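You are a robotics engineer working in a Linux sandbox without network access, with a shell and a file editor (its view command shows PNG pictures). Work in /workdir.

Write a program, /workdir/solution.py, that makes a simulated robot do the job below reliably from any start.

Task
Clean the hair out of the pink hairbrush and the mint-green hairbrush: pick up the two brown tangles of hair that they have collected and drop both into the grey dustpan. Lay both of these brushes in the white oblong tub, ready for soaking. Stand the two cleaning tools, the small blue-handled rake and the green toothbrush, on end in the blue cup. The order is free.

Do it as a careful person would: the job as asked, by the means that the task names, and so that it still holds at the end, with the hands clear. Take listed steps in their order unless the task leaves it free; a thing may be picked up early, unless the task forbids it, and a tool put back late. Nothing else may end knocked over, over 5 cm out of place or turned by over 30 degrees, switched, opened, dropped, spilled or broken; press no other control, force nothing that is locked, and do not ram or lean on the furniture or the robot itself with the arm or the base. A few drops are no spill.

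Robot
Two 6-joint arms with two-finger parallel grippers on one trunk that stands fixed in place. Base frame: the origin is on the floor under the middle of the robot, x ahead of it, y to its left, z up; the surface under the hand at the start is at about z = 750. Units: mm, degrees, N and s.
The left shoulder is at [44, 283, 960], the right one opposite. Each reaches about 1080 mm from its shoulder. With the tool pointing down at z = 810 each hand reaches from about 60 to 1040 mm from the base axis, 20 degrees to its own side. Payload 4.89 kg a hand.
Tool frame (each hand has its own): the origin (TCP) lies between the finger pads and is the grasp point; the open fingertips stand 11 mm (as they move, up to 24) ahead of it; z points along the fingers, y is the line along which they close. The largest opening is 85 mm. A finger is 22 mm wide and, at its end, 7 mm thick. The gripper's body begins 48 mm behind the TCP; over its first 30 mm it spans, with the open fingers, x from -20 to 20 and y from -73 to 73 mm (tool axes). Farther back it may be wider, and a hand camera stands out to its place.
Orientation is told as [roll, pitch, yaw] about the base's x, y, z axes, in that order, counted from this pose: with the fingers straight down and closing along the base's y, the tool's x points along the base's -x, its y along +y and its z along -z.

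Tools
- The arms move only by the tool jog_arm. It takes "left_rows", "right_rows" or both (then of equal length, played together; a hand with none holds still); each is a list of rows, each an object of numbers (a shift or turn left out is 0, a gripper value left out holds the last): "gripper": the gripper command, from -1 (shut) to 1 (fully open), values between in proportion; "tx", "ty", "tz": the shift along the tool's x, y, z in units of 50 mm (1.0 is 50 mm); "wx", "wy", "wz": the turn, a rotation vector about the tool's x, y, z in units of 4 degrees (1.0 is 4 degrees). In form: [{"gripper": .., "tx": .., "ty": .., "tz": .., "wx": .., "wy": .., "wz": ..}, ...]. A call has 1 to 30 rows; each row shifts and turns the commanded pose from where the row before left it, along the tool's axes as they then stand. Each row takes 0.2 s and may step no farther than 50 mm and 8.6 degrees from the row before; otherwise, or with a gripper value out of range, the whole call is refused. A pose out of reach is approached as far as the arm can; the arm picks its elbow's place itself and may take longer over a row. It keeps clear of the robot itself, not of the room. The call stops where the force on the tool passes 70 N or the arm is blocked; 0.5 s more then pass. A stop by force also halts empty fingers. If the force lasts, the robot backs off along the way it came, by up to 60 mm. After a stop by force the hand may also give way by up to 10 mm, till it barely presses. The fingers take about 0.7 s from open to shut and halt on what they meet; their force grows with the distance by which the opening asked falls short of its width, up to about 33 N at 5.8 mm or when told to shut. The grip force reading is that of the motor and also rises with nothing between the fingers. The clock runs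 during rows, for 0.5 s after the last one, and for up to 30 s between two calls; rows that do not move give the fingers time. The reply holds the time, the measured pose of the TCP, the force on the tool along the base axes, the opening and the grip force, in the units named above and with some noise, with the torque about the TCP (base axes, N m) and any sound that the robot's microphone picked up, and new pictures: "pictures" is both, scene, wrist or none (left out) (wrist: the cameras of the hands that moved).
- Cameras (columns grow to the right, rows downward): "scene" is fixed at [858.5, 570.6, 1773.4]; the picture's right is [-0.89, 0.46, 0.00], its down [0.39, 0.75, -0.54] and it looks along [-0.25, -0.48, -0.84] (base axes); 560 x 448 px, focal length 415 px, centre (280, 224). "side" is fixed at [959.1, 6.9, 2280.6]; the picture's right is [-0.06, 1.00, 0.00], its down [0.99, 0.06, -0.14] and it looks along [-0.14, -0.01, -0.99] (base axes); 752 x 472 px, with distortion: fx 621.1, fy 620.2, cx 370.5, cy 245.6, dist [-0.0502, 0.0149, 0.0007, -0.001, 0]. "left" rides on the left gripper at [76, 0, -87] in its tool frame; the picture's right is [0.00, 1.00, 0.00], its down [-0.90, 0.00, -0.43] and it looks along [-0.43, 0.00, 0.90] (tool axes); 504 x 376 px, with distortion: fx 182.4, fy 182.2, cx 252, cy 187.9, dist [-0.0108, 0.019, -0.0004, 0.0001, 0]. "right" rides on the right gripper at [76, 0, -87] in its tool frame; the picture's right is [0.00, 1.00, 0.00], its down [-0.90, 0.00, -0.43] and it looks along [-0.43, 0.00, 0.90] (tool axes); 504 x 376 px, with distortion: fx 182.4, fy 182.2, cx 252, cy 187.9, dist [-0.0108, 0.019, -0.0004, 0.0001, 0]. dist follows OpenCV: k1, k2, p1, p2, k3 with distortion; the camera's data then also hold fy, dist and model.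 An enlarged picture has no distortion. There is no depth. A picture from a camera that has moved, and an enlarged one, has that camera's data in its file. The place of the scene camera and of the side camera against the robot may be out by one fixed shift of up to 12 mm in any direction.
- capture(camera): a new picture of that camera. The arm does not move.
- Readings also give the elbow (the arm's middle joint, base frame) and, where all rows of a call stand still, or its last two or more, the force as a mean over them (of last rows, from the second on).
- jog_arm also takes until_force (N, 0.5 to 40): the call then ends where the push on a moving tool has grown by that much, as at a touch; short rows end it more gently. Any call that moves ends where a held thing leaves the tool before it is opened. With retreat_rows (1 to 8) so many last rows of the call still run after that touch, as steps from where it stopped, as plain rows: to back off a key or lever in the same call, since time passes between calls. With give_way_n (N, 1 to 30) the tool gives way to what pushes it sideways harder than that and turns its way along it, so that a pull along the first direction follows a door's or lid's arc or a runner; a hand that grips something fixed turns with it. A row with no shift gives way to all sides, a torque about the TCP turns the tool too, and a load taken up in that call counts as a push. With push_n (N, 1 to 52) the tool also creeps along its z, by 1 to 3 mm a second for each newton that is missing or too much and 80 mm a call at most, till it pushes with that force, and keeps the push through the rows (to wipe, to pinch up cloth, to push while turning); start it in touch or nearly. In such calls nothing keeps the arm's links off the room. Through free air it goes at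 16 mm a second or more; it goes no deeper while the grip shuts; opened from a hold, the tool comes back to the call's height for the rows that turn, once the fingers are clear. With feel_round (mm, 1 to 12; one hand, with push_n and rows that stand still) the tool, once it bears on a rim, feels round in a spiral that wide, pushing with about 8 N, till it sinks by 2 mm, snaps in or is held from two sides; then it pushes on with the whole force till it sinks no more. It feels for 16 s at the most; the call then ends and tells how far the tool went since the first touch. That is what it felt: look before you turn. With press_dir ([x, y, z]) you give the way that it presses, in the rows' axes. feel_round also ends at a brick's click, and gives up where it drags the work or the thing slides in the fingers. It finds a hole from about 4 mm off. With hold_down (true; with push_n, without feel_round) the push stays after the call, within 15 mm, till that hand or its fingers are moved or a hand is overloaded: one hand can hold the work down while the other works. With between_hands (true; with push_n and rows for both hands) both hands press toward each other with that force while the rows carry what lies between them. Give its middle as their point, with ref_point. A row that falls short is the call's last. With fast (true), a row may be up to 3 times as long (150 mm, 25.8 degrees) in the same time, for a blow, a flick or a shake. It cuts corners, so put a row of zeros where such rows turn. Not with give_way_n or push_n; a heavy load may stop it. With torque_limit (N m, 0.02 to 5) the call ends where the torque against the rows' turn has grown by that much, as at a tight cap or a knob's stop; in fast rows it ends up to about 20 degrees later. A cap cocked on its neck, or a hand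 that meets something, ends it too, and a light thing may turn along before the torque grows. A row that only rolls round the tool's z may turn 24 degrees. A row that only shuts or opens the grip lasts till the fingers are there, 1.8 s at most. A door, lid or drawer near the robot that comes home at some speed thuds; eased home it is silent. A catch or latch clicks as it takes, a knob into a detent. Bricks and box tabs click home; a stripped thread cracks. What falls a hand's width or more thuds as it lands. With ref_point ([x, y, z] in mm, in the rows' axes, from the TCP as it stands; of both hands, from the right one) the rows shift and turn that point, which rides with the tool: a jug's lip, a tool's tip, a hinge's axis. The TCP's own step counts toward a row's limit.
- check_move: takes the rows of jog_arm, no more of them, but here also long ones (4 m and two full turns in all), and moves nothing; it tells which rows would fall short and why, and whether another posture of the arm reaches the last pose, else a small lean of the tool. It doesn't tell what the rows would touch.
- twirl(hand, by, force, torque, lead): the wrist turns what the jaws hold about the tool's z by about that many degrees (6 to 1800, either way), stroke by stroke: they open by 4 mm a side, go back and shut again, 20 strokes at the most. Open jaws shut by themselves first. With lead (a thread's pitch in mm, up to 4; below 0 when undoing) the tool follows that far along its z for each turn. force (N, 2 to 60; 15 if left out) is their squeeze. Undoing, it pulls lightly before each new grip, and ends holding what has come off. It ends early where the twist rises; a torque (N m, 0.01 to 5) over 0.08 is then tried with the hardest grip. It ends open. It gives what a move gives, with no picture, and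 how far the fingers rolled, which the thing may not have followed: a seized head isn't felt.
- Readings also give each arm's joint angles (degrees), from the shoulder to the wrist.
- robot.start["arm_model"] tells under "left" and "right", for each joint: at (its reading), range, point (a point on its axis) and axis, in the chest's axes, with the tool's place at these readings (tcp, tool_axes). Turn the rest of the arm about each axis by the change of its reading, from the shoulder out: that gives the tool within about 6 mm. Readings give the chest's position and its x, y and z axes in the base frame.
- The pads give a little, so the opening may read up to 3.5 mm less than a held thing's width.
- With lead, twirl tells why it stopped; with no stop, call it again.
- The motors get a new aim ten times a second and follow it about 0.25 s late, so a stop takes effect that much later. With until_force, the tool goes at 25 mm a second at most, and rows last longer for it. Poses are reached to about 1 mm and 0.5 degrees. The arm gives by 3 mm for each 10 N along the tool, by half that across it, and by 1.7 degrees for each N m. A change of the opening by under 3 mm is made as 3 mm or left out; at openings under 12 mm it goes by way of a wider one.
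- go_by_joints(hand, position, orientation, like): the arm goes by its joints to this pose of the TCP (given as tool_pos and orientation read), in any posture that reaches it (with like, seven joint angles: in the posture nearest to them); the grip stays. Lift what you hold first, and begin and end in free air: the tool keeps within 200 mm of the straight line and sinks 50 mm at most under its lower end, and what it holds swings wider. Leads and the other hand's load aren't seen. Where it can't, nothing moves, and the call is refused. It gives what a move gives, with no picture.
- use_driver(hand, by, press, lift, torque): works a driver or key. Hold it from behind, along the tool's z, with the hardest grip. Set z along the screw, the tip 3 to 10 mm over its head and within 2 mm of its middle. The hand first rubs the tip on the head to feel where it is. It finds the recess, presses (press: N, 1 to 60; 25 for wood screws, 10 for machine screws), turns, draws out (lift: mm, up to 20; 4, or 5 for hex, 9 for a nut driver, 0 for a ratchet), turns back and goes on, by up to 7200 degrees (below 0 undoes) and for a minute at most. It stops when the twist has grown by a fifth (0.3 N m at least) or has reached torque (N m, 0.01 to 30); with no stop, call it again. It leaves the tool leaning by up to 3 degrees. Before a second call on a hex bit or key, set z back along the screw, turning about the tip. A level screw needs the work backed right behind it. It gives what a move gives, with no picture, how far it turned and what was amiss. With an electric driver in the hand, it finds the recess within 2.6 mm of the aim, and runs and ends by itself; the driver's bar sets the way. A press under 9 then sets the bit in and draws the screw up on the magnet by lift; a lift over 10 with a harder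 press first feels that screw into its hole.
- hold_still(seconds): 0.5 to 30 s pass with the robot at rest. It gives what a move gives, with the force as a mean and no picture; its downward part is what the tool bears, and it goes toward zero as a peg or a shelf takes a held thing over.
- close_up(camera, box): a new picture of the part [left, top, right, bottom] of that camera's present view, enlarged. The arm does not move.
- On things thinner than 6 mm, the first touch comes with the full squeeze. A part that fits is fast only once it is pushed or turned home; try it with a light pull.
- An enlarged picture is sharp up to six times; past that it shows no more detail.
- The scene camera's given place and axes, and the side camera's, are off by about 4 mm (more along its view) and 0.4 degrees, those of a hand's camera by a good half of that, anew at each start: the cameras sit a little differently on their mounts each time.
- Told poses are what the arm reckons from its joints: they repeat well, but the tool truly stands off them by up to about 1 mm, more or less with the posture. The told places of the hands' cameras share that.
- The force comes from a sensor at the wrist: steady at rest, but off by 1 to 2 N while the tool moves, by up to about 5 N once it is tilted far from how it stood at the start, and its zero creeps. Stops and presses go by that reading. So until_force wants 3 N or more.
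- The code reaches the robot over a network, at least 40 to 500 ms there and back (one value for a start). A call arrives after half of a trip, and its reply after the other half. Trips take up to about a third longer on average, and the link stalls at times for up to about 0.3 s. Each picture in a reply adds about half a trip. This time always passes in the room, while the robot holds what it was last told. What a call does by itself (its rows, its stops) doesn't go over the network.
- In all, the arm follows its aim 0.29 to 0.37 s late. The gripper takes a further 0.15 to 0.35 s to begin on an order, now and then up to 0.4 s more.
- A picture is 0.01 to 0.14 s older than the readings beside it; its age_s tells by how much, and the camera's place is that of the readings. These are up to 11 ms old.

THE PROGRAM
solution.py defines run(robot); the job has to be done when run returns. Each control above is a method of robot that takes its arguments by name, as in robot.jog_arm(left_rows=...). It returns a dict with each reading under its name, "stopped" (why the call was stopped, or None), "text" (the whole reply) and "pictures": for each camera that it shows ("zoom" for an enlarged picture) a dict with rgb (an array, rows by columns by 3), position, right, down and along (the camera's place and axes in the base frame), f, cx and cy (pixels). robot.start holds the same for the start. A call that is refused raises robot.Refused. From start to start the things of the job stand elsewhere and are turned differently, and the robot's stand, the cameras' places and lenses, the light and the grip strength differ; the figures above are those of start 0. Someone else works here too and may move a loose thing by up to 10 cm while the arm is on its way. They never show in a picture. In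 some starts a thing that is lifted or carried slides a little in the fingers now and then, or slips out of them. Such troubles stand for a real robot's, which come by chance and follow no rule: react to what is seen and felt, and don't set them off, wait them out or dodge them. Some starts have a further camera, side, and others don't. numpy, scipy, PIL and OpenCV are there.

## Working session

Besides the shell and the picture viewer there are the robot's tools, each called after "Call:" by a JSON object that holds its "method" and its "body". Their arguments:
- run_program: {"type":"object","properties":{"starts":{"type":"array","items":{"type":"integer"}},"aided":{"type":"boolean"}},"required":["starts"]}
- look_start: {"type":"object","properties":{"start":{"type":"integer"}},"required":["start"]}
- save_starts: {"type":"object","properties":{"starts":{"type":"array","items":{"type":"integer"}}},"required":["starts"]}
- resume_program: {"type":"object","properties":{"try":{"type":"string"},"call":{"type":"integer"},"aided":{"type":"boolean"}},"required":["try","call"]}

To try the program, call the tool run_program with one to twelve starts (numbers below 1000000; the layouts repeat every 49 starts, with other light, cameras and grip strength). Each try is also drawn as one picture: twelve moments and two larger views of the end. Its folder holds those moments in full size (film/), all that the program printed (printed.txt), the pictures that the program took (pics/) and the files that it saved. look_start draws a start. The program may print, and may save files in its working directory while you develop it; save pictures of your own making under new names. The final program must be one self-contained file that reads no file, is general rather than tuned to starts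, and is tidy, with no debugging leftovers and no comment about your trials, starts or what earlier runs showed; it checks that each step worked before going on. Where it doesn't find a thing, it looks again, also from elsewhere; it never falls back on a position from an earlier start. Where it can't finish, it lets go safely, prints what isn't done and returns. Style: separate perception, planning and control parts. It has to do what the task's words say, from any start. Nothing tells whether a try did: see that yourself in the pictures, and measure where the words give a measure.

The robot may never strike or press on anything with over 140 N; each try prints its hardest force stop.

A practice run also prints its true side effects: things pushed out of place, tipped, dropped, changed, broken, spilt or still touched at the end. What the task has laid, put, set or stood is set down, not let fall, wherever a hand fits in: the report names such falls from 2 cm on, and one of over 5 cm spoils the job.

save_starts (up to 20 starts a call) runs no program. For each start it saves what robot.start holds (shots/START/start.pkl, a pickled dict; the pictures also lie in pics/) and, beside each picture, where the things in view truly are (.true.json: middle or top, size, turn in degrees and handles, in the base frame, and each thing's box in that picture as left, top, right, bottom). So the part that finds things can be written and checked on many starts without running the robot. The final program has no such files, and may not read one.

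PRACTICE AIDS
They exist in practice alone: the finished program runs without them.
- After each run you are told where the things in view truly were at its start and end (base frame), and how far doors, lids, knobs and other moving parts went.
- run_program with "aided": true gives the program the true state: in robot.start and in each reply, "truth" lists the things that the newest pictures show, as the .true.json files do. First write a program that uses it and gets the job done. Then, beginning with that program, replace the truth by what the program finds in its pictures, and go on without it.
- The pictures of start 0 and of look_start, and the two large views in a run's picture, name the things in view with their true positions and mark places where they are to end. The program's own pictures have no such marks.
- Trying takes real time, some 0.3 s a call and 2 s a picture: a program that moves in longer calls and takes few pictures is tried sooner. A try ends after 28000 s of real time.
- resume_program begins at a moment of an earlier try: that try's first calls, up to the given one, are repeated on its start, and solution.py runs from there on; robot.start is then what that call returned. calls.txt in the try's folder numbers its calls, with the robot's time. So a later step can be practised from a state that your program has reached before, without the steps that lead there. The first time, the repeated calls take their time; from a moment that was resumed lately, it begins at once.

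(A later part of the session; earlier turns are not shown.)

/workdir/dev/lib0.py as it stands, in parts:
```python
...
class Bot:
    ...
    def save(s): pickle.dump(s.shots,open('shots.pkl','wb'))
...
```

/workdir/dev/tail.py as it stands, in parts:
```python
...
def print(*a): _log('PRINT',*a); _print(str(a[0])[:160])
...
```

Call:
{"method": "run_program", "body": {"starts": [47,48,601,612,623,634,645,656,667,678,689,700]}}

```text
start 47: the program ran to its end; ended at 433 s after 197 calls; force stops 0; side effects: none; picture: runs/041_start47/film.png
truly, at the start (base frame, mm): round hair tangle middle [1013.0, -129.0, 781.0]; dustpan middle [550.0, -36.0, 782.0], turned -73.0 degrees; long hair tangle middle [939.0, 56.0, 794.0]; pink hairbrush middle [977.0, -214.0, 764.0], turned 66.0 degrees; soaking tub top [942.0, 264.0, 753.0], turned 161.0 degrees; mint hairbrush middle [970.0, 49.0, 764.0], turned 178.0 degrees; brush-cleaning rake middle [497.0, 414.0, 757.0], turned 63.0 degrees; plastic cup middle [815.0, -215.0, 800.0], turned -116.0 degrees; old toothbrush middle [659.0, 276.0, 758.0], turned -147.0 degrees
truly, at the end (base frame, mm): round hair tangle middle [520.0, -89.0, 759.0]; dustpan middle [550.0, -36.0, 782.0], turned -73.0 degrees; long hair tangle middle [613.0, -56.0, 760.0]; pink hairbrush middle [953.0, 298.0, 768.0], turned -20.0 degrees; soaking tub top [942.0, 264.0, 753.0], turned 161.0 degrees; mint hairbrush middle [935.0, 240.0, 768.0], turned -21.0 degrees; brush-cleaning rake middle [825.0, -220.0, 812.0], turned 150.0 degrees; plastic cup middle [815.0, -215.0, 800.0], turned -116.0 degrees; old toothbrush middle [822.0, -218.0, 844.0], turned -33.0 degrees
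truly, parts that move: top right table drawer slides from 0 (shut) to 344 (open) mm: 0 at the start, 0 to 0 on the way, 0 at the end; centre table drawer slides from 0 (shut) to 344 (open) mm: 0 at the start, 0 to 0 on the way, 0 at the end
The job is done.

start 48: the program ran to its end; ended at 591 s after 255 calls; force stops 0; side effects: none; picture: runs/041_start48/film.png
truly, at the start (base frame, mm): round hair tangle middle [933.0, -99.0, 781.0]; dustpan middle [551.0, 5.0, 782.0], turned -95.0 degrees; long hair tangle middle [870.0, 94.0, 794.0]; pink hairbrush middle [956.0, -188.0, 764.0], turned 103.0 degrees; soaking tub top [874.0, 334.0, 753.0], turned 105.0 degrees; mint hairbrush middle [841.0, 80.0, 764.0], turned 36.0 degrees; brush-cleaning rake middle [693.0, 396.0, 757.0], turned -109.0 degrees; plastic cup middle [817.0, -245.0, 800.0], turned -55.0 degrees; old toothbrush middle [473.0, 378.0, 758.0], turned -174.0 degrees
truly, at the end (base frame, mm): round hair tangle middle [503.0, -37.0, 759.0]; dustpan middle [551.0, 5.0, 782.0], turned -95.0 degrees; long hair tangle middle [592.0, -40.0, 759.0]; pink hairbrush middle [847.0, 326.0, 768.0], turned -74.0 degrees; soaking tub top [874.0, 334.0, 753.0], turned 105.0 degrees; mint hairbrush middle [904.0, 342.0, 768.0], turned -74.0 degrees; brush-cleaning rake middle [827.0, -251.0, 812.0], turned 150.0 degrees; plastic cup middle [817.0, -245.0, 800.0], turned -55.0 degrees; old toothbrush middle [823.0, -251.0, 845.0], turned -31.0 degrees
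truly, parts that move: top right table drawer slides from 0 (shut) to 344 (open) mm: 0 at the start, 0 to 0 on the way, 0 at the end; centre table drawer slides from 0 (shut) to 344 (open) mm: 0 at the start, 0 to 0 on the way, 0 at the end
toothbrush: it is not in the fingers
toothbrush: it is not in the fingers
The job is done.

start 601: the program ran to its end; ended at 340 s after 172 calls; force stops 0; side effects: none; picture: runs/041_start601/film.png
truly, at the start (base frame, mm): round hair tangle middle [794.0, -132.0, 781.0]; dustpan middle [575.0, -130.0, 782.0], turned -75.0 degrees; long hair tangle middle [966.0, 21.0, 794.0]; pink hairbrush middle [886.0, -138.0, 764.0], turned 175.0 degrees; soaking tub top [927.0, 347.0, 753.0], turned 65.0 degrees; mint hairbrush middle [998.0, 24.0, 764.0], turned -166.0 degrees; brush-cleaning rake middle [509.0, 291.0, 757.0], turned 134.0 degrees; plastic cup middle [946.0, -240.0, 800.0], turned 177.0 degrees; old toothbrush middle [667.0, 165.0, 758.0], turned 22.0 degrees
truly, at the end (base frame, mm): round hair tangle middle [549.0, -173.0, 759.0]; dustpan middle [575.0, -130.0, 782.0], turned -75.0 degrees; long hair tangle middle [637.0, -155.0, 759.0]; pink hairbrush middle [902.0, 361.0, 768.0], turned -117.0 degrees; soaking tub top [927.0, 347.0, 753.0], turned 65.0 degrees; mint hairbrush middle [959.0, 333.0, 768.0], turned -116.0 degrees; brush-cleaning rake middle [955.0, -245.0, 812.0], turned 165.0 degrees; plastic cup middle [946.0, -240.0, 800.0], turned 177.0 degrees; old toothbrush middle [961.0, -225.0, 842.0], turned 11.0 degrees
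truly, parts that move: top right table drawer slides from 0 (shut) to 344 (open) mm: 0 at the start, 0 to 0 on the way, 0 at the end; centre table drawer slides from 0 (shut) to 344 (open) mm: 0 at the start, 0 to 0 on the way, 0 at the end
The job is done.

start 612: the program ran to its end; ended at 335 s after 156 calls; force stops 0; side effects: none; picture: runs/041_start612/film.png
truly, at the start (base frame, mm): round hair tangle middle [735.0, -165.0, 781.0]; dustpan middle [477.0, -161.0, 782.0], turned 91.0 degrees; long hair tangle middle [970.0, 22.0, 794.0]; pink hairbrush middle [693.0, -82.0, 764.0], turned -64.0 degrees; soaking tub top [680.0, 405.0, 753.0], turned 168.0 degrees; mint hairbrush middle [940.0, 32.0, 764.0], turned -7.0 degrees; brush-cleaning rake middle [520.0, 229.0, 757.0], turned 4.0 degrees; plastic cup middle [834.0, -283.0, 800.0], turned -77.0 degrees; old toothbrush middle [419.0, 104.0, 758.0], turned -37.0 degrees; soaking tub middle [680.0, 405.0, 787.0], turned 168.0 degrees
truly, at the end (base frame, mm): round hair tangle middle [407.0, -110.0, 759.0]; dustpan middle [477.0, -161.0, 782.0], turned 91.0 degrees; long hair tangle middle [504.0, -130.0, 759.0]; pink hairbrush middle [691.0, 442.0, 768.0], turned -12.0 degrees; soaking tub top [680.0, 405.0, 753.0], turned 167.0 degrees; mint hairbrush middle [673.0, 372.0, 768.0], turned -10.0 degrees; brush-cleaning rake middle [846.0, -283.0, 812.0], turned 180.0 degrees; plastic cup middle [834.0, -283.0, 800.0], turned -77.0 degrees; old toothbrush middle [843.0, -280.0, 846.0], turned 6.0 degrees
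truly, parts that move: top right table drawer slides from 0 (shut) to 344 (open) mm: 0 at the start, 0 to 0 on the way, 0 at the end; middle right table drawer slides from 0 (shut) to 344 (open) mm: 0 at the start, 0 to 0 on the way, 0 at the end; centre table drawer slides from 0 (shut) to 344 (open) mm: 0 at the start, 0 to 0 on the way, 0 at the end
The job is done.

start 623: the program ran to its end; ended at 336 s after 167 calls; force stops 0; side effects: none; picture: runs/041_start623/film.png
truly, at the start (base frame, mm): round hair tangle middle [830.0, -300.0, 781.0]; dustpan middle [509.0, -48.0, 782.0], turned -95.0 degrees; long hair tangle middle [872.0, 86.0, 794.0]; pink hairbrush middle [837.0, -208.0, 764.0], turned -95.0 degrees; soaking tub top [778.0, 381.0, 753.0], turned 40.0 degrees; mint hairbrush middle [843.0, 96.0, 764.0], turned -8.0 degrees; brush-cleaning rake middle [424.0, 319.0, 757.0], turned -56.0 degrees; plastic cup middle [999.0, -283.0, 800.0], turned -162.0 degrees; old toothbrush middle [572.0, 187.0, 758.0], turned 178.0 degrees; soaking tub middle [778.0, 381.0, 787.0], turned 40.0 degrees
truly, at the end (base frame, mm): round hair tangle middle [577.0, -94.0, 759.0]; dustpan middle [509.0, -48.0, 782.0], turned -95.0 degrees; long hair tangle middle [483.0, -82.0, 759.0]; pink hairbrush middle [802.0, 351.0, 768.0], turned 37.0 degrees; soaking tub top [778.0, 381.0, 753.0], turned 40.0 degrees; mint hairbrush middle [756.0, 409.0, 768.0], turned 40.0 degrees; brush-cleaning rake middle [1010.0, -283.0, 812.0], turned 178.0 degrees; plastic cup middle [999.0, -283.0, 800.0], turned -162.0 degrees; old toothbrush middle [1009.0, -265.0, 841.0], turned 29.0 degrees
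The job is done.

start 634: the program ran to its end; ended at 517 s after 257 calls; force stops 0; side effects: none; picture: runs/041_start634/film.png
truly, at the start (base frame, mm): round hair tangle middle [1134.0, -65.0, 780.0]; dustpan middle [583.0, -1.0, 782.0], turned -85.0 degrees; long hair tangle middle [831.0, 177.0, 794.0]; pink hairbrush middle [1043.0, -111.0, 764.0], turned 25.0 degrees; soaking tub top [703.0, 473.0, 753.0], turned 11.0 degrees; mint hairbrush middle [846.0, 149.0, 764.0], turned 130.0 degrees; brush-cleaning rake middle [480.0, 386.0, 757.0], turned -161.0 degrees; plastic cup middle [778.0, -267.0, 800.0], turned 100.0 degrees; old toothbrush middle [519.0, 235.0, 758.0], turned 7.0 degrees
truly, at the end (base frame, mm): round hair tangle middle [512.0, -63.0, 759.0]; dustpan middle [583.0, -1.0, 782.0], turned -85.0 degrees; long hair tangle middle [642.0, -45.0, 759.0]; pink hairbrush middle [696.0, 508.0, 768.0], turned 11.0 degrees; soaking tub top [703.0, 473.0, 753.0], turned 11.0 degrees; mint hairbrush middle [710.0, 437.0, 768.0], turned 13.0 degrees; brush-cleaning rake middle [787.0, -275.0, 812.0], turned 137.0 degrees; plastic cup middle [778.0, -267.0, 800.0], turned 100.0 degrees; old toothbrush middle [786.0, -272.0, 845.0], turned -43.0 degrees
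truly, parts that move: top right table drawer slides from 0 (shut) to 344 (open) mm: 0 at the start, 0 to 0 on the way, 0 at the end; middle right table drawer slides from 0 (shut) to 344 (open) mm: 0 at the start, 0 to 0 on the way, 0 at the end; centre table drawer slides from 0 (shut) to 344 (open) mm: 0 at the start, 0 to 0 on the way, 0 at the end
hair tangle: it is no longer where it was
The job is done.

start 645: the program ran to its end; ended at 399 s after 180 calls; force stops 0; side effects: none; picture: runs/041_start645/film.png
truly, at the start (base frame, mm): round hair tangle middle [1106.0, -97.0, 781.0]; dustpan middle [603.0, -127.0, 782.0], turned -120.0 degrees; long hair tangle middle [1063.0, 119.0, 794.0]; pink hairbrush middle [1016.0, -118.0, 764.0], turned 12.0 degrees; soaking tub top [781.0, 282.0, 753.0], turned 82.0 degrees; mint hairbrush middle [1060.0, 89.0, 764.0], turned 96.0 degrees; brush-cleaning rake middle [572.0, 171.0, 757.0], turned 147.0 degrees; plastic cup middle [975.0, -314.0, 800.0], turned -174.0 degrees; old toothbrush middle [543.0, 300.0, 758.0], turned -37.0 degrees
truly, at the end (base frame, mm): round hair tangle middle [529.0, -137.0, 759.0]; dustpan middle [603.0, -127.0, 782.0], turned -120.0 degrees; long hair tangle middle [631.0, -182.0, 759.0]; pink hairbrush middle [746.0, 288.0, 768.0], turned -96.0 degrees; soaking tub top [781.0, 282.0, 753.0], turned 82.0 degrees; mint hairbrush middle [819.0, 277.0, 768.0], turned 82.0 degrees; brush-cleaning rake middle [985.0, -315.0, 811.0], turned 179.0 degrees; plastic cup middle [975.0, -314.0, 800.0], turned -174.0 degrees; old toothbrush middle [983.0, -316.0, 844.0], turned -7.0 degrees
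truly, parts that move: top right table drawer slides from 0 (shut) to 344 (open) mm: 0 at the start, 0 to 0 on the way, 0 at the end; middle right table drawer slides from 0 (shut) to 344 (open) mm: 0 at the start, 0 to 0 on the way, 0 at the end; centre table drawer slides from 0 (shut) to 344 (open) mm: 0 at the start, 0 to 0 on the way, 0 at the end
The job is done.

start 656: the program ran to its end; ended at 366 s after 173 calls; force stops 0; side effects: none; picture: runs/041_start656/film.png
truly, at the start (base frame, mm): round hair tangle middle [808.0, -234.0, 781.0]; dustpan middle [543.0, -104.0, 782.0], turned 101.0 degrees; long hair tangle middle [857.0, 87.0, 794.0]; pink hairbrush middle [899.0, -248.0, 764.0], turned 170.0 degrees; soaking tub top [938.0, 405.0, 753.0], turned 47.0 degrees; mint hairbrush middle [885.0, 72.0, 764.0], turned 162.0 degrees; brush-cleaning rake middle [558.0, 410.0, 757.0], turned 101.0 degrees; plastic cup middle [1071.0, -243.0, 800.0], turned 85.0 degrees; old toothbrush middle [480.0, 195.0, 758.0], turned 0.0 degrees
truly, at the end (base frame, mm): round hair tangle middle [503.0, -79.0, 759.0]; dustpan middle [543.0, -104.0, 782.0], turned 101.0 degrees; long hair tangle middle [566.0, -44.0, 758.0]; pink hairbrush middle [915.0, 425.0, 768.0], turned 46.0 degrees; soaking tub top [938.0, 405.0, 753.0], turned 47.0 degrees; mint hairbrush middle [965.0, 378.0, 768.0], turned -133.0 degrees; brush-cleaning rake middle [1083.0, -244.0, 812.0], turned -179.0 degrees; plastic cup middle [1071.0, -243.0, 800.0], turned 85.0 degrees; old toothbrush middle [1080.0, -248.0, 845.0], turned -3.0 degrees
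truly, parts that move: top right table drawer slides from 0 (shut) to 344 (open) mm: 0 at the start, 0 to 0 on the way, 0 at the end
The job is done.

start 667: the program ran to its end; ended at 380 s after 157 calls; force stops 0; side effects: none; picture: runs/041_start667/film.png
truly, at the start (base frame, mm): round hair tangle middle [817.0, -464.0, 781.0]; dustpan middle [341.0, -248.0, 782.0], turned 84.0 degrees; long hair tangle middle [860.0, -95.0, 794.0]; pink hairbrush middle [791.0, -375.0, 764.0], turned -75.0 degrees; soaking tub top [691.0, 199.0, 753.0], turned 117.0 degrees; mint hairbrush middle [843.0, -68.0, 764.0], turned -46.0 degrees; brush-cleaning rake middle [468.0, 328.0, 757.0], turned -109.0 degrees; plastic cup middle [603.0, -245.0, 800.0], turned -128.0 degrees; old toothbrush middle [387.0, 127.0, 758.0], turned -76.0 degrees; soaking tub middle [691.0, 199.0, 787.0], turned 117.0 degrees
truly, at the end (base frame, mm): round hair tangle middle [289.0, -199.0, 759.0]; dustpan middle [341.0, -248.0, 782.0], turned 84.0 degrees; long hair tangle middle [395.0, -199.0, 759.0]; pink hairbrush middle [667.0, 188.0, 768.0], turned -65.0 degrees; soaking tub top [691.0, 198.0, 753.0], turned 117.0 degrees; mint hairbrush middle [724.0, 215.0, 768.0], turned -64.0 degrees; brush-cleaning rake middle [613.0, -253.0, 812.0], turned 140.0 degrees; plastic cup middle [603.0, -245.0, 800.0], turned -128.0 degrees; old toothbrush middle [610.0, -252.0, 846.0], turned -42.0 degrees
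The job is done.

start 678: the program ran to its end; ended at 399 s after 182 calls; force stops 0; side effects: none; picture: runs/041_start678/film.png
truly, at the start (base frame, mm): round hair tangle middle [788.0, -214.0, 781.0]; dustpan middle [366.0, -126.0, 782.0], turned -1.0 degrees; long hair tangle middle [879.0, -148.0, 794.0]; pink hairbrush middle [747.0, -297.0, 764.0], turned 63.0 degrees; soaking tub top [471.0, 158.0, 753.0], turned -161.0 degrees; mint hairbrush middle [892.0, -119.0, 764.0], turned -102.0 degrees; brush-cleaning rake middle [454.0, 345.0, 757.0], turned -8.0 degrees; plastic cup middle [545.0, -385.0, 800.0], turned 89.0 degrees; old toothbrush middle [270.0, 165.0, 758.0], turned -146.0 degrees; soaking tub middle [471.0, 158.0, 787.0], turned -161.0 degrees
truly, at the end (base frame, mm): round hair tangle middle [411.0, -92.0, 759.0]; dustpan middle [366.0, -126.0, 782.0], turned -1.0 degrees; long hair tangle middle [397.0, -170.0, 759.0]; pink hairbrush middle [481.0, 122.0, 768.0], turned 18.0 degrees; soaking tub top [471.0, 158.0, 753.0], turned -161.0 degrees; mint hairbrush middle [458.0, 191.0, 768.0], turned 17.0 degrees; brush-cleaning rake middle [551.0, -393.0, 811.0], turned 132.0 degrees; plastic cup middle [545.0, -385.0, 800.0], turned 89.0 degrees; old toothbrush middle [548.0, -393.0, 844.0], turned -59.0 degrees; sponge middle [550.0, 650.0, 766.0]; spray bottle trigger middle [704.0, 895.0, 975.0], turned to -0.0 degrees (shut 0.0, open 20.0)
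truly, parts that move: spray bottle trigger turns from 0 (shut) to 20 (open) degrees: -0 at the start, -0 to -0 on the way, -0 at the end; top right table drawer slides from 0 (shut) to 344 (open) mm: 0 at the start, 0 to 0 on the way, 0 at the end; centre table drawer slides from 0 (shut) to 344 (open) mm: 0 at the start, 0 to 0 on the way, 0 at the end; top left table drawer slides from 0 (shut) to 344 (open) mm: 0 at the start, 0 to 0 on the way, 0 at the end
The job is done.

start 689: the program ran to its end; ended at 400 s after 201 calls; force stops 0; side effects: none; picture: runs/041_start689/film.png
truly, at the start (base frame, mm): round hair tangle middle [1070.0, -189.0, 781.0]; dustpan middle [580.0, -62.0, 782.0], turned -90.0 degrees; long hair tangle middle [1055.0, 153.0, 794.0]; pink hairbrush middle [1077.0, -97.0, 764.0], turned -96.0 degrees; soaking tub top [725.0, 326.0, 753.0], turned 177.0 degrees; mint hairbrush middle [1025.0, 139.0, 764.0], turned 35.0 degrees; brush-cleaning rake middle [489.0, 354.0, 757.0], turned -161.0 degrees; plastic cup middle [742.0, -324.0, 800.0], turned 175.0 degrees; old toothbrush middle [475.0, 135.0, 758.0], turned 1.0 degrees; soaking tub middle [725.0, 326.0, 787.0], turned 177.0 degrees
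truly, at the end (base frame, mm): round hair tangle middle [523.0, -114.0, 759.0]; dustpan middle [580.0, -62.0, 782.0], turned -90.0 degrees; long hair tangle middle [639.0, -101.0, 759.0]; pink hairbrush middle [724.0, 290.0, 768.0], turned -5.0 degrees; soaking tub top [725.0, 326.0, 753.0], turned 177.0 degrees; mint hairbrush middle [731.0, 360.0, 768.0], turned -4.0 degrees; brush-cleaning rake middle [750.0, -332.0, 812.0], turned 139.0 degrees; plastic cup middle [742.0, -324.0, 800.0], turned 175.0 degrees; old toothbrush middle [750.0, -329.0, 845.0], turned -39.0 degrees
truly, parts that move: centre table drawer slides from 0 (shut) to 344 (open) mm: 0 at the start, 0 to 0 on the way, 0 at the end; top right table drawer slides from 0 (shut) to 344 (open) mm: 0 at the start, 0 to 0 on the way, 0 at the end; top left table drawer slides from 0 (shut) to 344 (open) mm: 0 at the start, 0 to 0 on the way, 0 at the end
The job is done.

start 700: the program ran to its end; ended at 371 s after 176 calls; force stops 0; side effects: none; picture: runs/041_start700/film.png
truly, at the start (base frame, mm): round hair tangle middle [992.0, -120.0, 781.0]; dustpan middle [619.0, -114.0, 782.0], turned 87.0 degrees; long hair tangle middle [925.0, 102.0, 794.0]; pink hairbrush middle [1080.0, -93.0, 764.0], turned -164.0 degrees; soaking tub top [899.0, 504.0, 753.0], turned -76.0 degrees; mint hairbrush middle [925.0, 133.0, 764.0], turned -78.0 degrees; brush-cleaning rake middle [549.0, 367.0, 757.0], turned -72.0 degrees; plastic cup middle [957.0, -235.0, 800.0], turned 71.0 degrees; old toothbrush middle [685.0, 205.0, 758.0], turned -165.0 degrees
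truly, at the end (base frame, mm): round hair tangle middle [556.0, -67.0, 759.0]; dustpan middle [619.0, -114.0, 782.0], turned 87.0 degrees; long hair tangle middle [650.0, -73.0, 759.0]; pink hairbrush middle [871.0, 495.0, 768.0], turned 108.0 degrees; soaking tub top [899.0, 504.0, 753.0], turned -76.0 degrees; mint hairbrush middle [934.0, 512.0, 768.0], turned -76.0 degrees; brush-cleaning rake middle [969.0, -234.0, 812.0], turned -178.0 degrees; plastic cup middle [957.0, -235.0, 800.0], turned 71.0 degrees; old toothbrush middle [966.0, -235.0, 845.0], turned -1.0 degrees
truly, parts that move: centre table drawer slides from 0 (shut) to 344 (open) mm: 0 at the start, 0 to 0 on the way, 0 at the end; top right table drawer slides from 0 (shut) to 344 (open) mm: 0 at the start, 0 to 0 on the way, 0 at the end; hair dryer switch slides from 0 (shut) to 24 (open) mm: -0 at the start, -0 to -0 on the way, -0 at the end; top left table drawer slides from 0 (shut) to 344 (open) mm: 0 at the start, 0 to 0 on the way, 0 at the end
The job is done.
```

View /workdir/runs/041_start48/film.png

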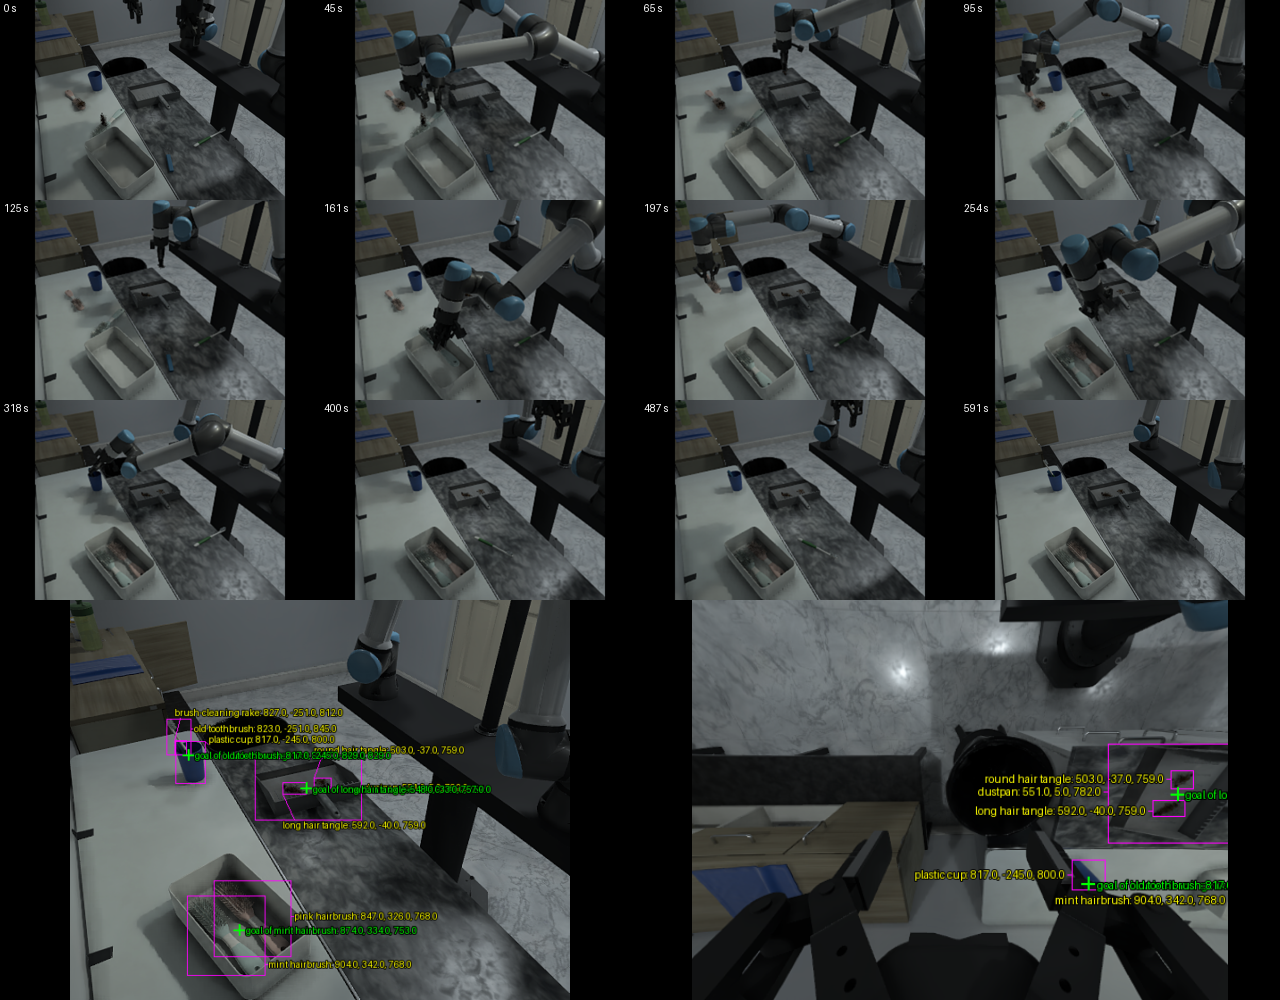

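View /workdir/runs/041_start634/film.png

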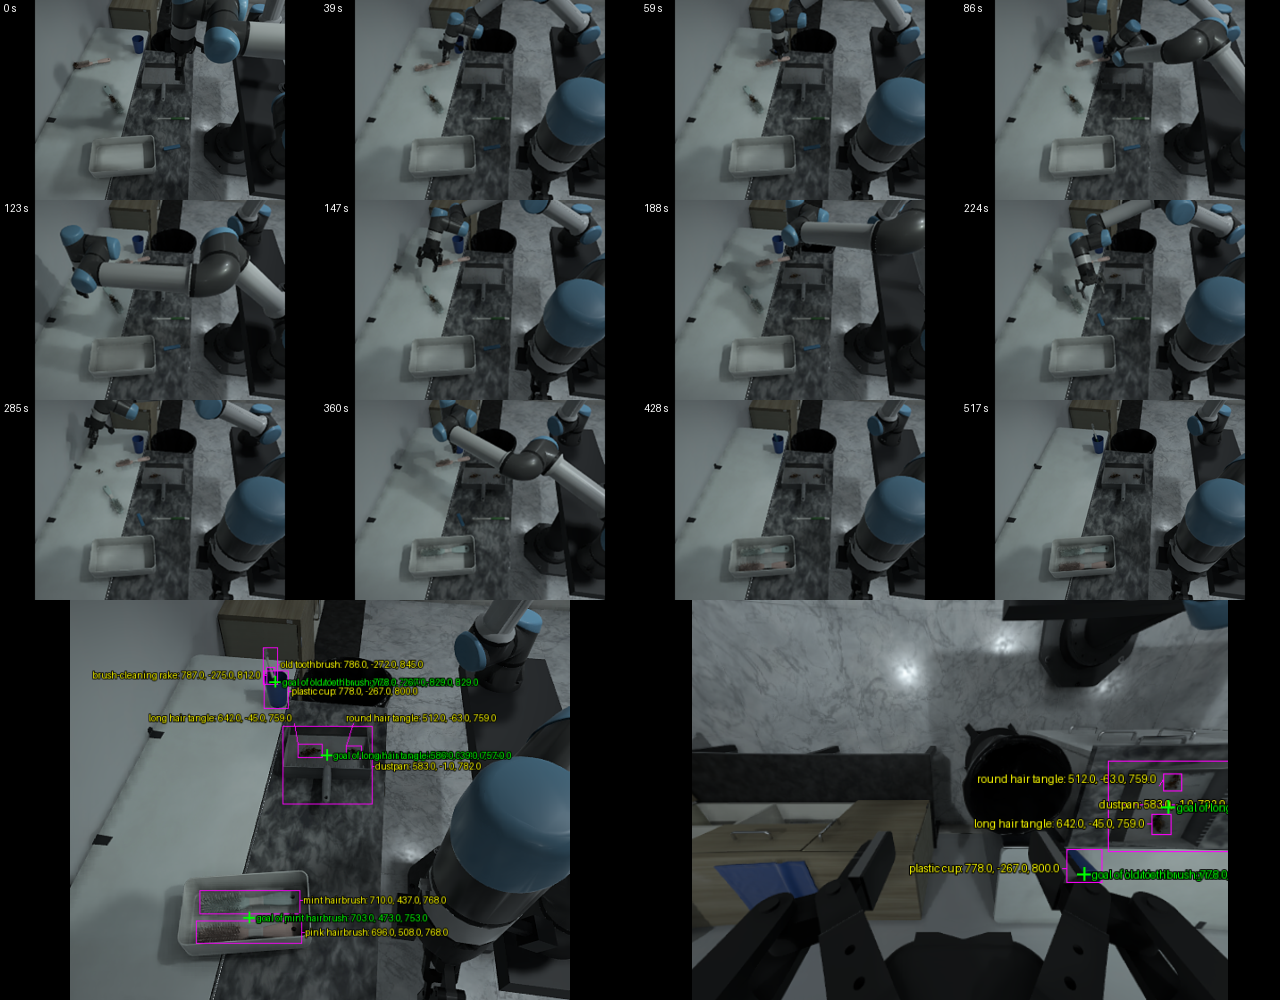

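```bash
cd /workdir && ls runs/041_start48 runs/041_start48/film && cat runs/041_start48/printed.txt && grep -n -i "dustpan\|PAN_" src/a_head.py | head -20
```

```text
runs/041_start48:
calls.txt
film
film.png
pics
printed.txt
solution.py

runs/041_start48/film:
00_0s.png
01_45s.png
02_65s.png
03_95s.png
04_125s.png
05_161s.png
06_197s.png
07_254s.png
08_318s.png
09_400s.png
10_487s.png
11_591s.png
toothbrush: it is not in the fingers
toothbrush: it is not in the fingers
The job is done.
26:TUB, DUSTPAN, CUP = "tub", "dustpan", "cup"
31:VESSELS = (TUB, DUSTPAN, CUP)
36:PAN_FLOOR = 3.0
43:# toward a brush's head, the dustpan's lip, and the end that a tool is to stand on.
62:    DUSTPAN: [(-171, -40, -13, 13, 64), (-43, -26, -123, 123, 55), (-43, 60, 117, 123, 55),
```

```bash
cd /workdir && sed -n 20,80p src/a_head.py && cmp solution.py runs/041_start48/solution.py && echo same
cat > /tmp/chk41.py <<'E'
import numpy as np
# start: dustpan(x,y,turn), round, long, tub(x,y,turn), pink, mint, cup, rake, toothbrush
D={47:((550,-36,-73),(520,-89),(613,-56),(942,264,161),(953,298),(935,240),(815,-215),(825,-220),(822,-218)),
48:((551,5,-95),(503,-37),(592,-40),(874,334,105),(847,326),(904,342),(817,-245),(827,-251),(823,-251)),
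601:((575,-130,-75),(549,-173),(637,-155),(927,347,65),(902,361),(959,333),(946,-240),(955,-245),(961,-225)),
612:((477,-161,91),(407,-110),(504,-130),(680,405,167),(691,442),(673,372),(834,-283),(846,-283),(843,-280)),
623:((509,-48,-95),(577,-94),(483,-82),(778,381,40),(802,351),(756,409),(999,-283),(1010,-283),(1009,-265)),
634:((583,-1,-85),(512,-63),(642,-45),(703,473,11),(696,508),(710,437),(778,-267),(787,-275),(786,-272)),
645:((603,-127,-120),(529,-137),(631,-182),(781,282,82),(746,288),(819,277),(975,-314),(985,-315),(983,-316)),
656:((543,-104,101),(503,-79),(566,-44),(938,405,47),(915,425),(965,378),(1071,-243),(1083,-244),(1080,-248)),
667:((341,-248,84),(289,-199),(395,-199),(691,198,117),(667,188),(724,215),(603,-245),(613,-253),(610,-252)),
678:((366,-126,-1),(411,-92),(397,-170),(471,158,-161),(481,122),(458,191),(545,-385),(551,-393),(548,-393)),
689:((580,-62,-90),(523,-114),(639,-101),(725,326,177),(724,290),(731,360),(742,-324),(750,-332),(750,-329)),
700:((619,-114,87),(556,-67),(650,-73),(899,504,-76),(871,495),(934,512),(957,-235),(969,-234),(966,-235))}
def loc(f,p):
    a=np.radians(f[2]);d=np.subtract(p,f[:2]);return (int(round(d[0]*np.cos(a)+d[1]*np.sin(a))),int(round(-d[0]*np.sin(a)+d[1]*np.cos(a))))
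for s,(pan,r,l,tub,p,m,c,ra,tb) in D.items():
    print(s,'pan',loc(pan,r),loc(pan,l),'tub',loc(tub,p),loc(tub,m),'cup',round(np.hypot(*np.subtract(ra,c))),round(np.hypot(*np.subtract(tb,c))))
from PIL import Image
ims=[Image.open(f'runs/041_start{s}/film.png').crop((70,600,570,1000)) for s in D]
W=Image.new('RGB',(2000,1200))
for i,im in enumerate(ims): W.paste(im,(500*(i%4),400*(i//4)))
W.save('viz/ends41.png')
E
python3 /tmp/chk41.py
```

```text
# =============================================================================

TABLE = 750.0
HANDS = ("left", "right")
PINK, MINT = "pink hairbrush", "mint hairbrush"
RAKE, TOOTHBRUSH = "rake", "toothbrush"
TUB, DUSTPAN, CUP = "tub", "dustpan", "cup"
TANGLE, TANGLES = "hair tangle", 2
BRUSHES = (MINT, PINK)
TOOLS = (RAKE, TOOTHBRUSH)
RODS = BRUSHES + TOOLS
VESSELS = (TUB, DUSTPAN, CUP)

# The counter is a dark top before a longer white one; its frame is where the dark one's right end meets the seam.
COUNTER_FRONT, COUNTER_BACK, COUNTER_RIGHT, COUNTER_LEFT = -328.0, 395.0, -215.0, 940.0
TUB_FLOOR, TUB_HEIGHT = 3.0, 74.0
PAN_FLOOR = 3.0
CUP_FLOOR, CUP_HEIGHT = 7.0, 100.0
BRISTLE_HEIGHT = 29.0
OPEN = 85.0
UP = np.array([0.0, 0.0, 1.0])

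# A thing's own frame has its origin on the table under its middle, and x along it:
# toward a brush's head, the dustpan's lip, and the end that a tool is to stand on.
# A rod's axis is `height` up; its grips are (x, width) pairs, best first, and one leaves its working end free.
# Its tops are (x, height) pairs: places where a fingertip can press on it.
Rod = namedtuple("Rod", "half_length height grips end_grip tops")
BRUSH = Rod(112, 6, ((-10, 22), (-35, 25), (-75, 34)), None, ((-50, 13), (-80, 13), (-20, 13), (60, 27), (85, 27)))
ROD = {PINK: BRUSH, MINT: BRUSH,
       RAKE: Rod(61, 6, ((-15, 18), (-47, 18), (6, 18)), (-47, 18), ((-15, 12), (-45, 12), (10, 12), (38, 9))),
       TOOTHBRUSH: Rod(95, 4, ((18, 13), (-9, 10), (55, 14)), (-9, 10), ((15, 9), (45, 9), (75, 9), (-45, 6)))}

# Each thing as boxes in its own frame: (x from, x to, y from, y to, top). The cup's is an eighth of its wall.
BRUSH_BOXES = [(-112, -40, -17, 17, 14), (-40, 10, -12, 12, 14), (10, 112, -24, 24, BRISTLE_HEIGHT)]
BOXES = {
    PINK: BRUSH_BOXES, MINT: BRUSH_BOXES,
    RAKE: [(-61, 19, -9, 9, 12), (19, 61, -19, 19, 14)],
    TOOTHBRUSH: [(-95, -60, -7, 7, 17), (-60, 95, -7, 7, 11)],
    CUP: [(31, 37, -15, 15, CUP_HEIGHT)],
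    TUB: [(-135, 135, 70, 76, TUB_HEIGHT), (-135, 135, -76, -70, TUB_HEIGHT),
          (129, 135, -76, 76, TUB_HEIGHT), (-135, -129, -76, 76, TUB_HEIGHT),
          (-130, 130, 65, 72, 35), (-130, 130, -72, -65, 35), (124, 130, -72, 72, 35), (-130, -124, -72, 72, 35)],
    DUSTPAN: [(-171, -40, -13, 13, 64), (-43, -26, -123, 123, 55), (-43, 60, 117, 123, 55),
              (-43, 60, -123, -117, 55), (60, 150, 117, 123, 36), (60, 150, -123, -117, 36)],
}


def shift(*offset):
    """The translation by a vector, or by three numbers."""
    pose = np.eye(4)
    pose[:3, 3] = np.ravel(offset)
    return pose


def turn(axis, degrees):
    """Rotations about x, y or z; `degrees` may be an array."""
    angle = np.radians(degrees)
    i, j = {"x": (1, 2), "y": (2, 0), "z": (0, 1)}[axis]
    pose = np.zeros(np.shape(angle) + (4, 4)) + np.eye(4)
    pose[..., i, i] = pose[..., j, j] = np.cos(angle)
    pose[..., j, i] = np.sin(angle)
same
47 pan (42, -44) (38, 54) tub (1, -36) (-1, 25) cup 11 8
48 pan (46, -44) (41, 45) tub (-1, 28) (0, -31) cup 12 8
601 pan (35, -36) (40, 53) tub (2, 29) (1, -35) cup 10 21
612 pan (52, 69) (31, -28) tub (-2, -39) (-1, 34) cup 12 9
623 pan (40, 72) (36, -23) tub (-1, -38) (1, 36) cup 11 21
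634 pan (56, -76) (49, 55) tub (0, 36) (0, -37) cup 12 9
645 pan (46, -59) (34, 52) tub (1, 35) (0, -38) cup 10 8
656 pan (32, 34) (55, -34) tub (-1, 30) (-1, -38) cup 12 10
667 pan (43, 57) (54, -49) tub (2, 26) (0, -37) cup 13 10
678 pan (44, 35) (32, -43) tub (2, 37) (2, -35) cup 10 9
689 pan (52, -57) (39, 59) tub (-1, 36) (-4, -34) cup 11 9
700 pan (44, 65) (43, -29) tub (2, -29) (1, 36) cup 12 9
```

View /workdir/viz/ends41.png

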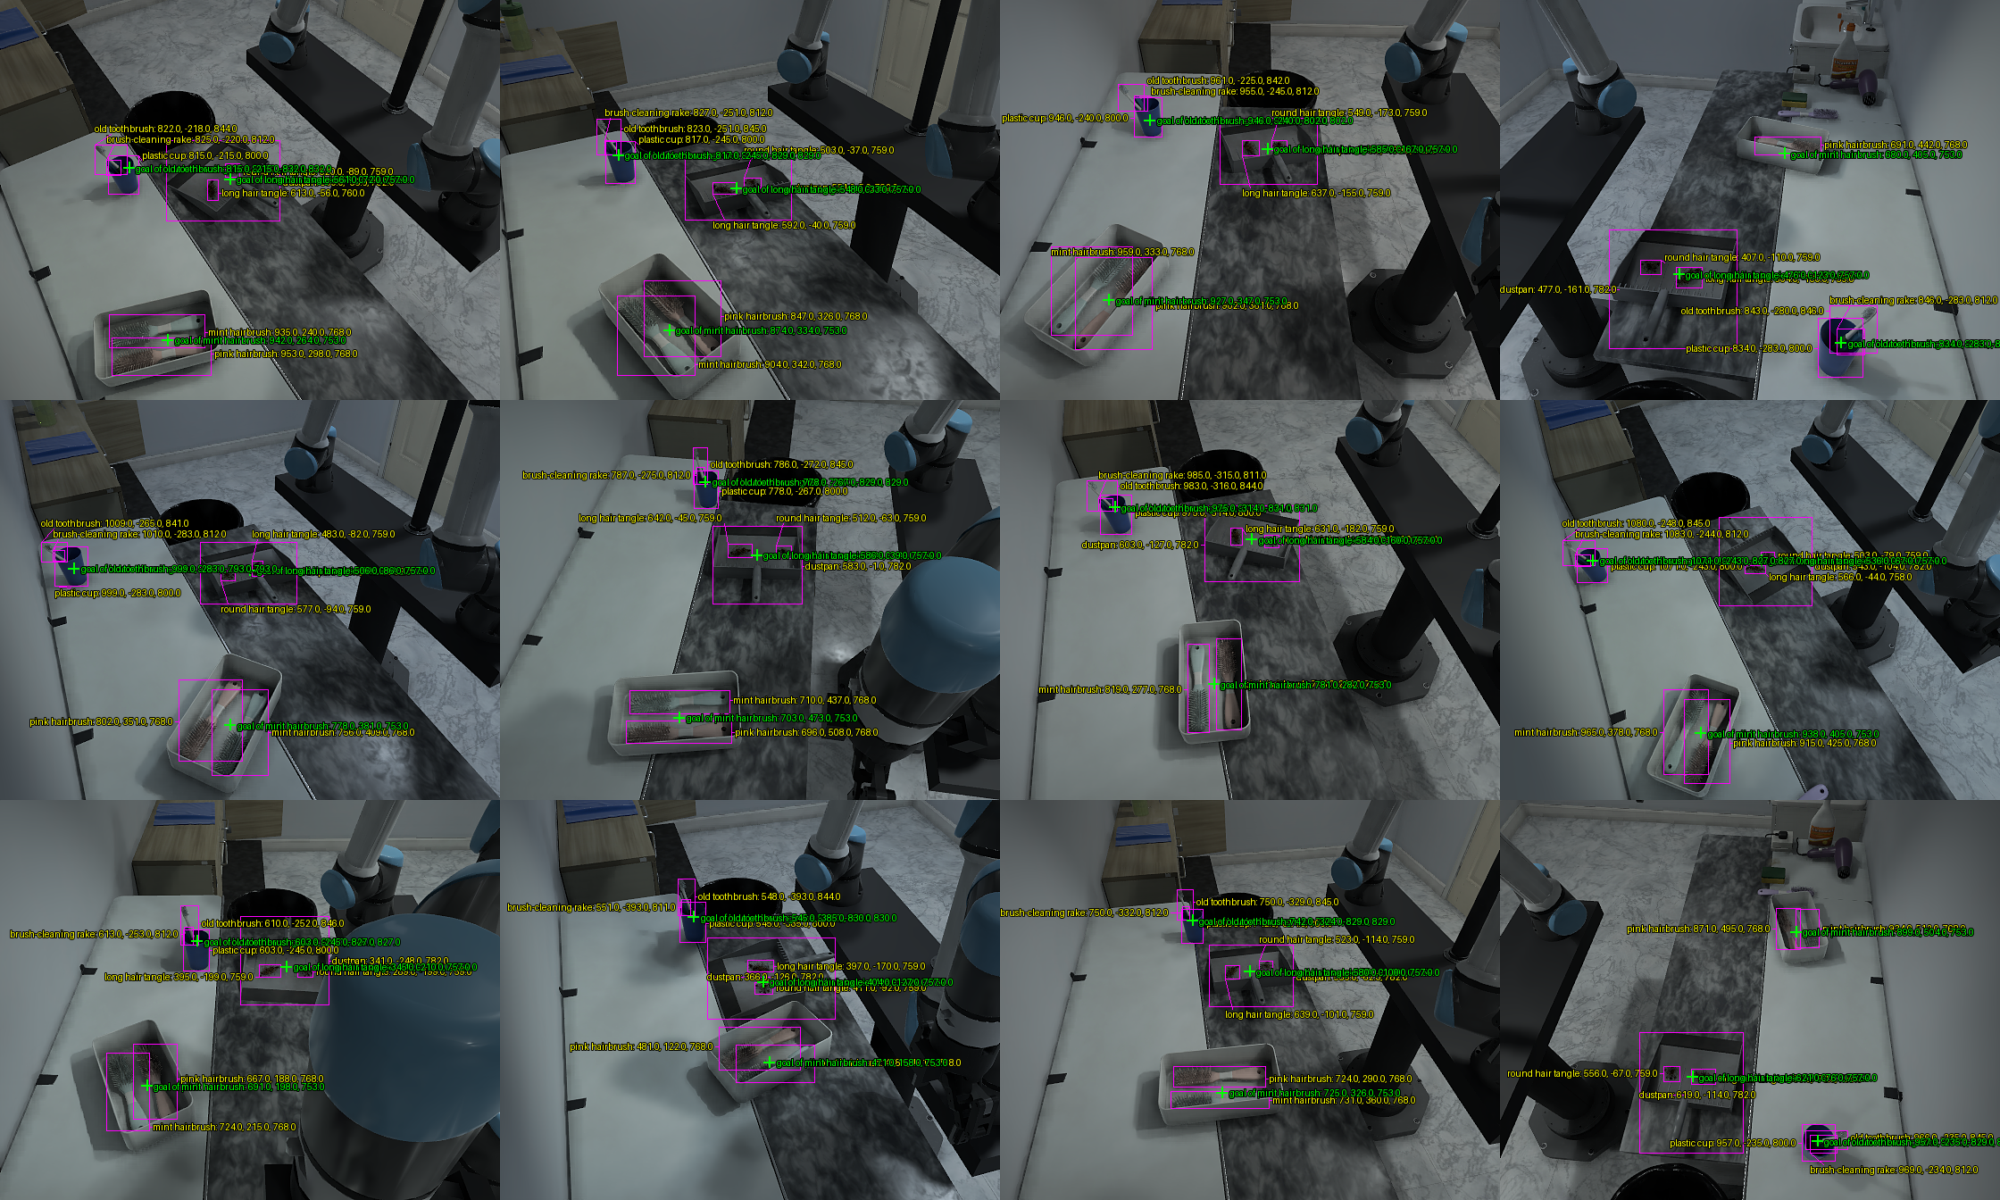

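```bash
cd /workdir && grep -n "#" solution.py | grep -v "====" | cut -c1-150 | head -60; grep -n -i -E "\bstart [0-9]|trial|debug|earlier run|TODO|XXX" solution.py; grep -n "print(" solution.py; sed -n 1,19p solution.py
```

```text
19:# The things of the job, and geometry
33:# The counter is a dark top before a longer white one; its frame is where the dark one's right end meets the seam.
42:# A thing's own frame has its origin on the table under its middle, and x along it:
43:# toward a brush's head, the dustpan's lip, and the end that a tool is to stand on.
44:# A rod's axis is `height` up; its grips are (x, width) pairs, best first, and one leaves its working end free.
45:# Its tops are (x, height) pairs: places where a fingertip can press on it.
52:# Each thing as boxes in its own frame: (x from, x to, y from, y to, top). The cup's is an eighth of its wall.
170:# Perception
623:        # In the tub a brush may lie on its side against the wall, so there its colour counts double.
739:# Planning
809:# The gripper's base, the wrist, the camera and the connector, as spheres in the tool frame.
812:# The same parts, the jaws and the fingers, as boxes from 270 mm behind the TCP on.
816:# The wall, and the left end of the counter, where other things are kept.
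828:# Berths for a brush in the tub, as (offset from its middle, roll that leans the hand off the wall, lift).
829:# The makeshift ones are close beside the other brush or on it.
909:    # ---- collisions
980:    # ---- free moves
1032:    # ---- tangles
1087:        # The brush may come up with hair that clings to it, or with slanting fingers that catch its bristles.
1125:    # ---- brushes and tools
1401:# Control
1583:    # ---- moving
1671:    # ---- looking
1752:    # ---- hair
1879:    # ---- brushes and tools
1888:            # A brush that came into the tub by a mishap is laid there anew, if the hand can get at it.
1543:            print(f"{name}: {trouble}")
1563:                print(f"letting go: {trouble}")
1991:    print("Not done: " + ", ".join(undone) if undone else "The job is done.")
"""Clean two hairbrushes, lay them in the tub and stand the cleaning tools in the cup.

Perception fits shape-and-colour models to the pictures of the hand cameras.
Planning chooses grasps, releases and paths with a kinematic and collision model.
Control carries the plans out, looks again before every touch and checks every step.
Lengths are in mm and angles in degrees; poses are 4 x 4 matrices in the base frame.
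"""

import copy
import functools
import itertools
from collections import Counter, namedtuple

import cv2
import numpy as np
from scipy.spatial.transform import Rotation, Slerp

# =============================================================================
# The things of the job, and geometry
```

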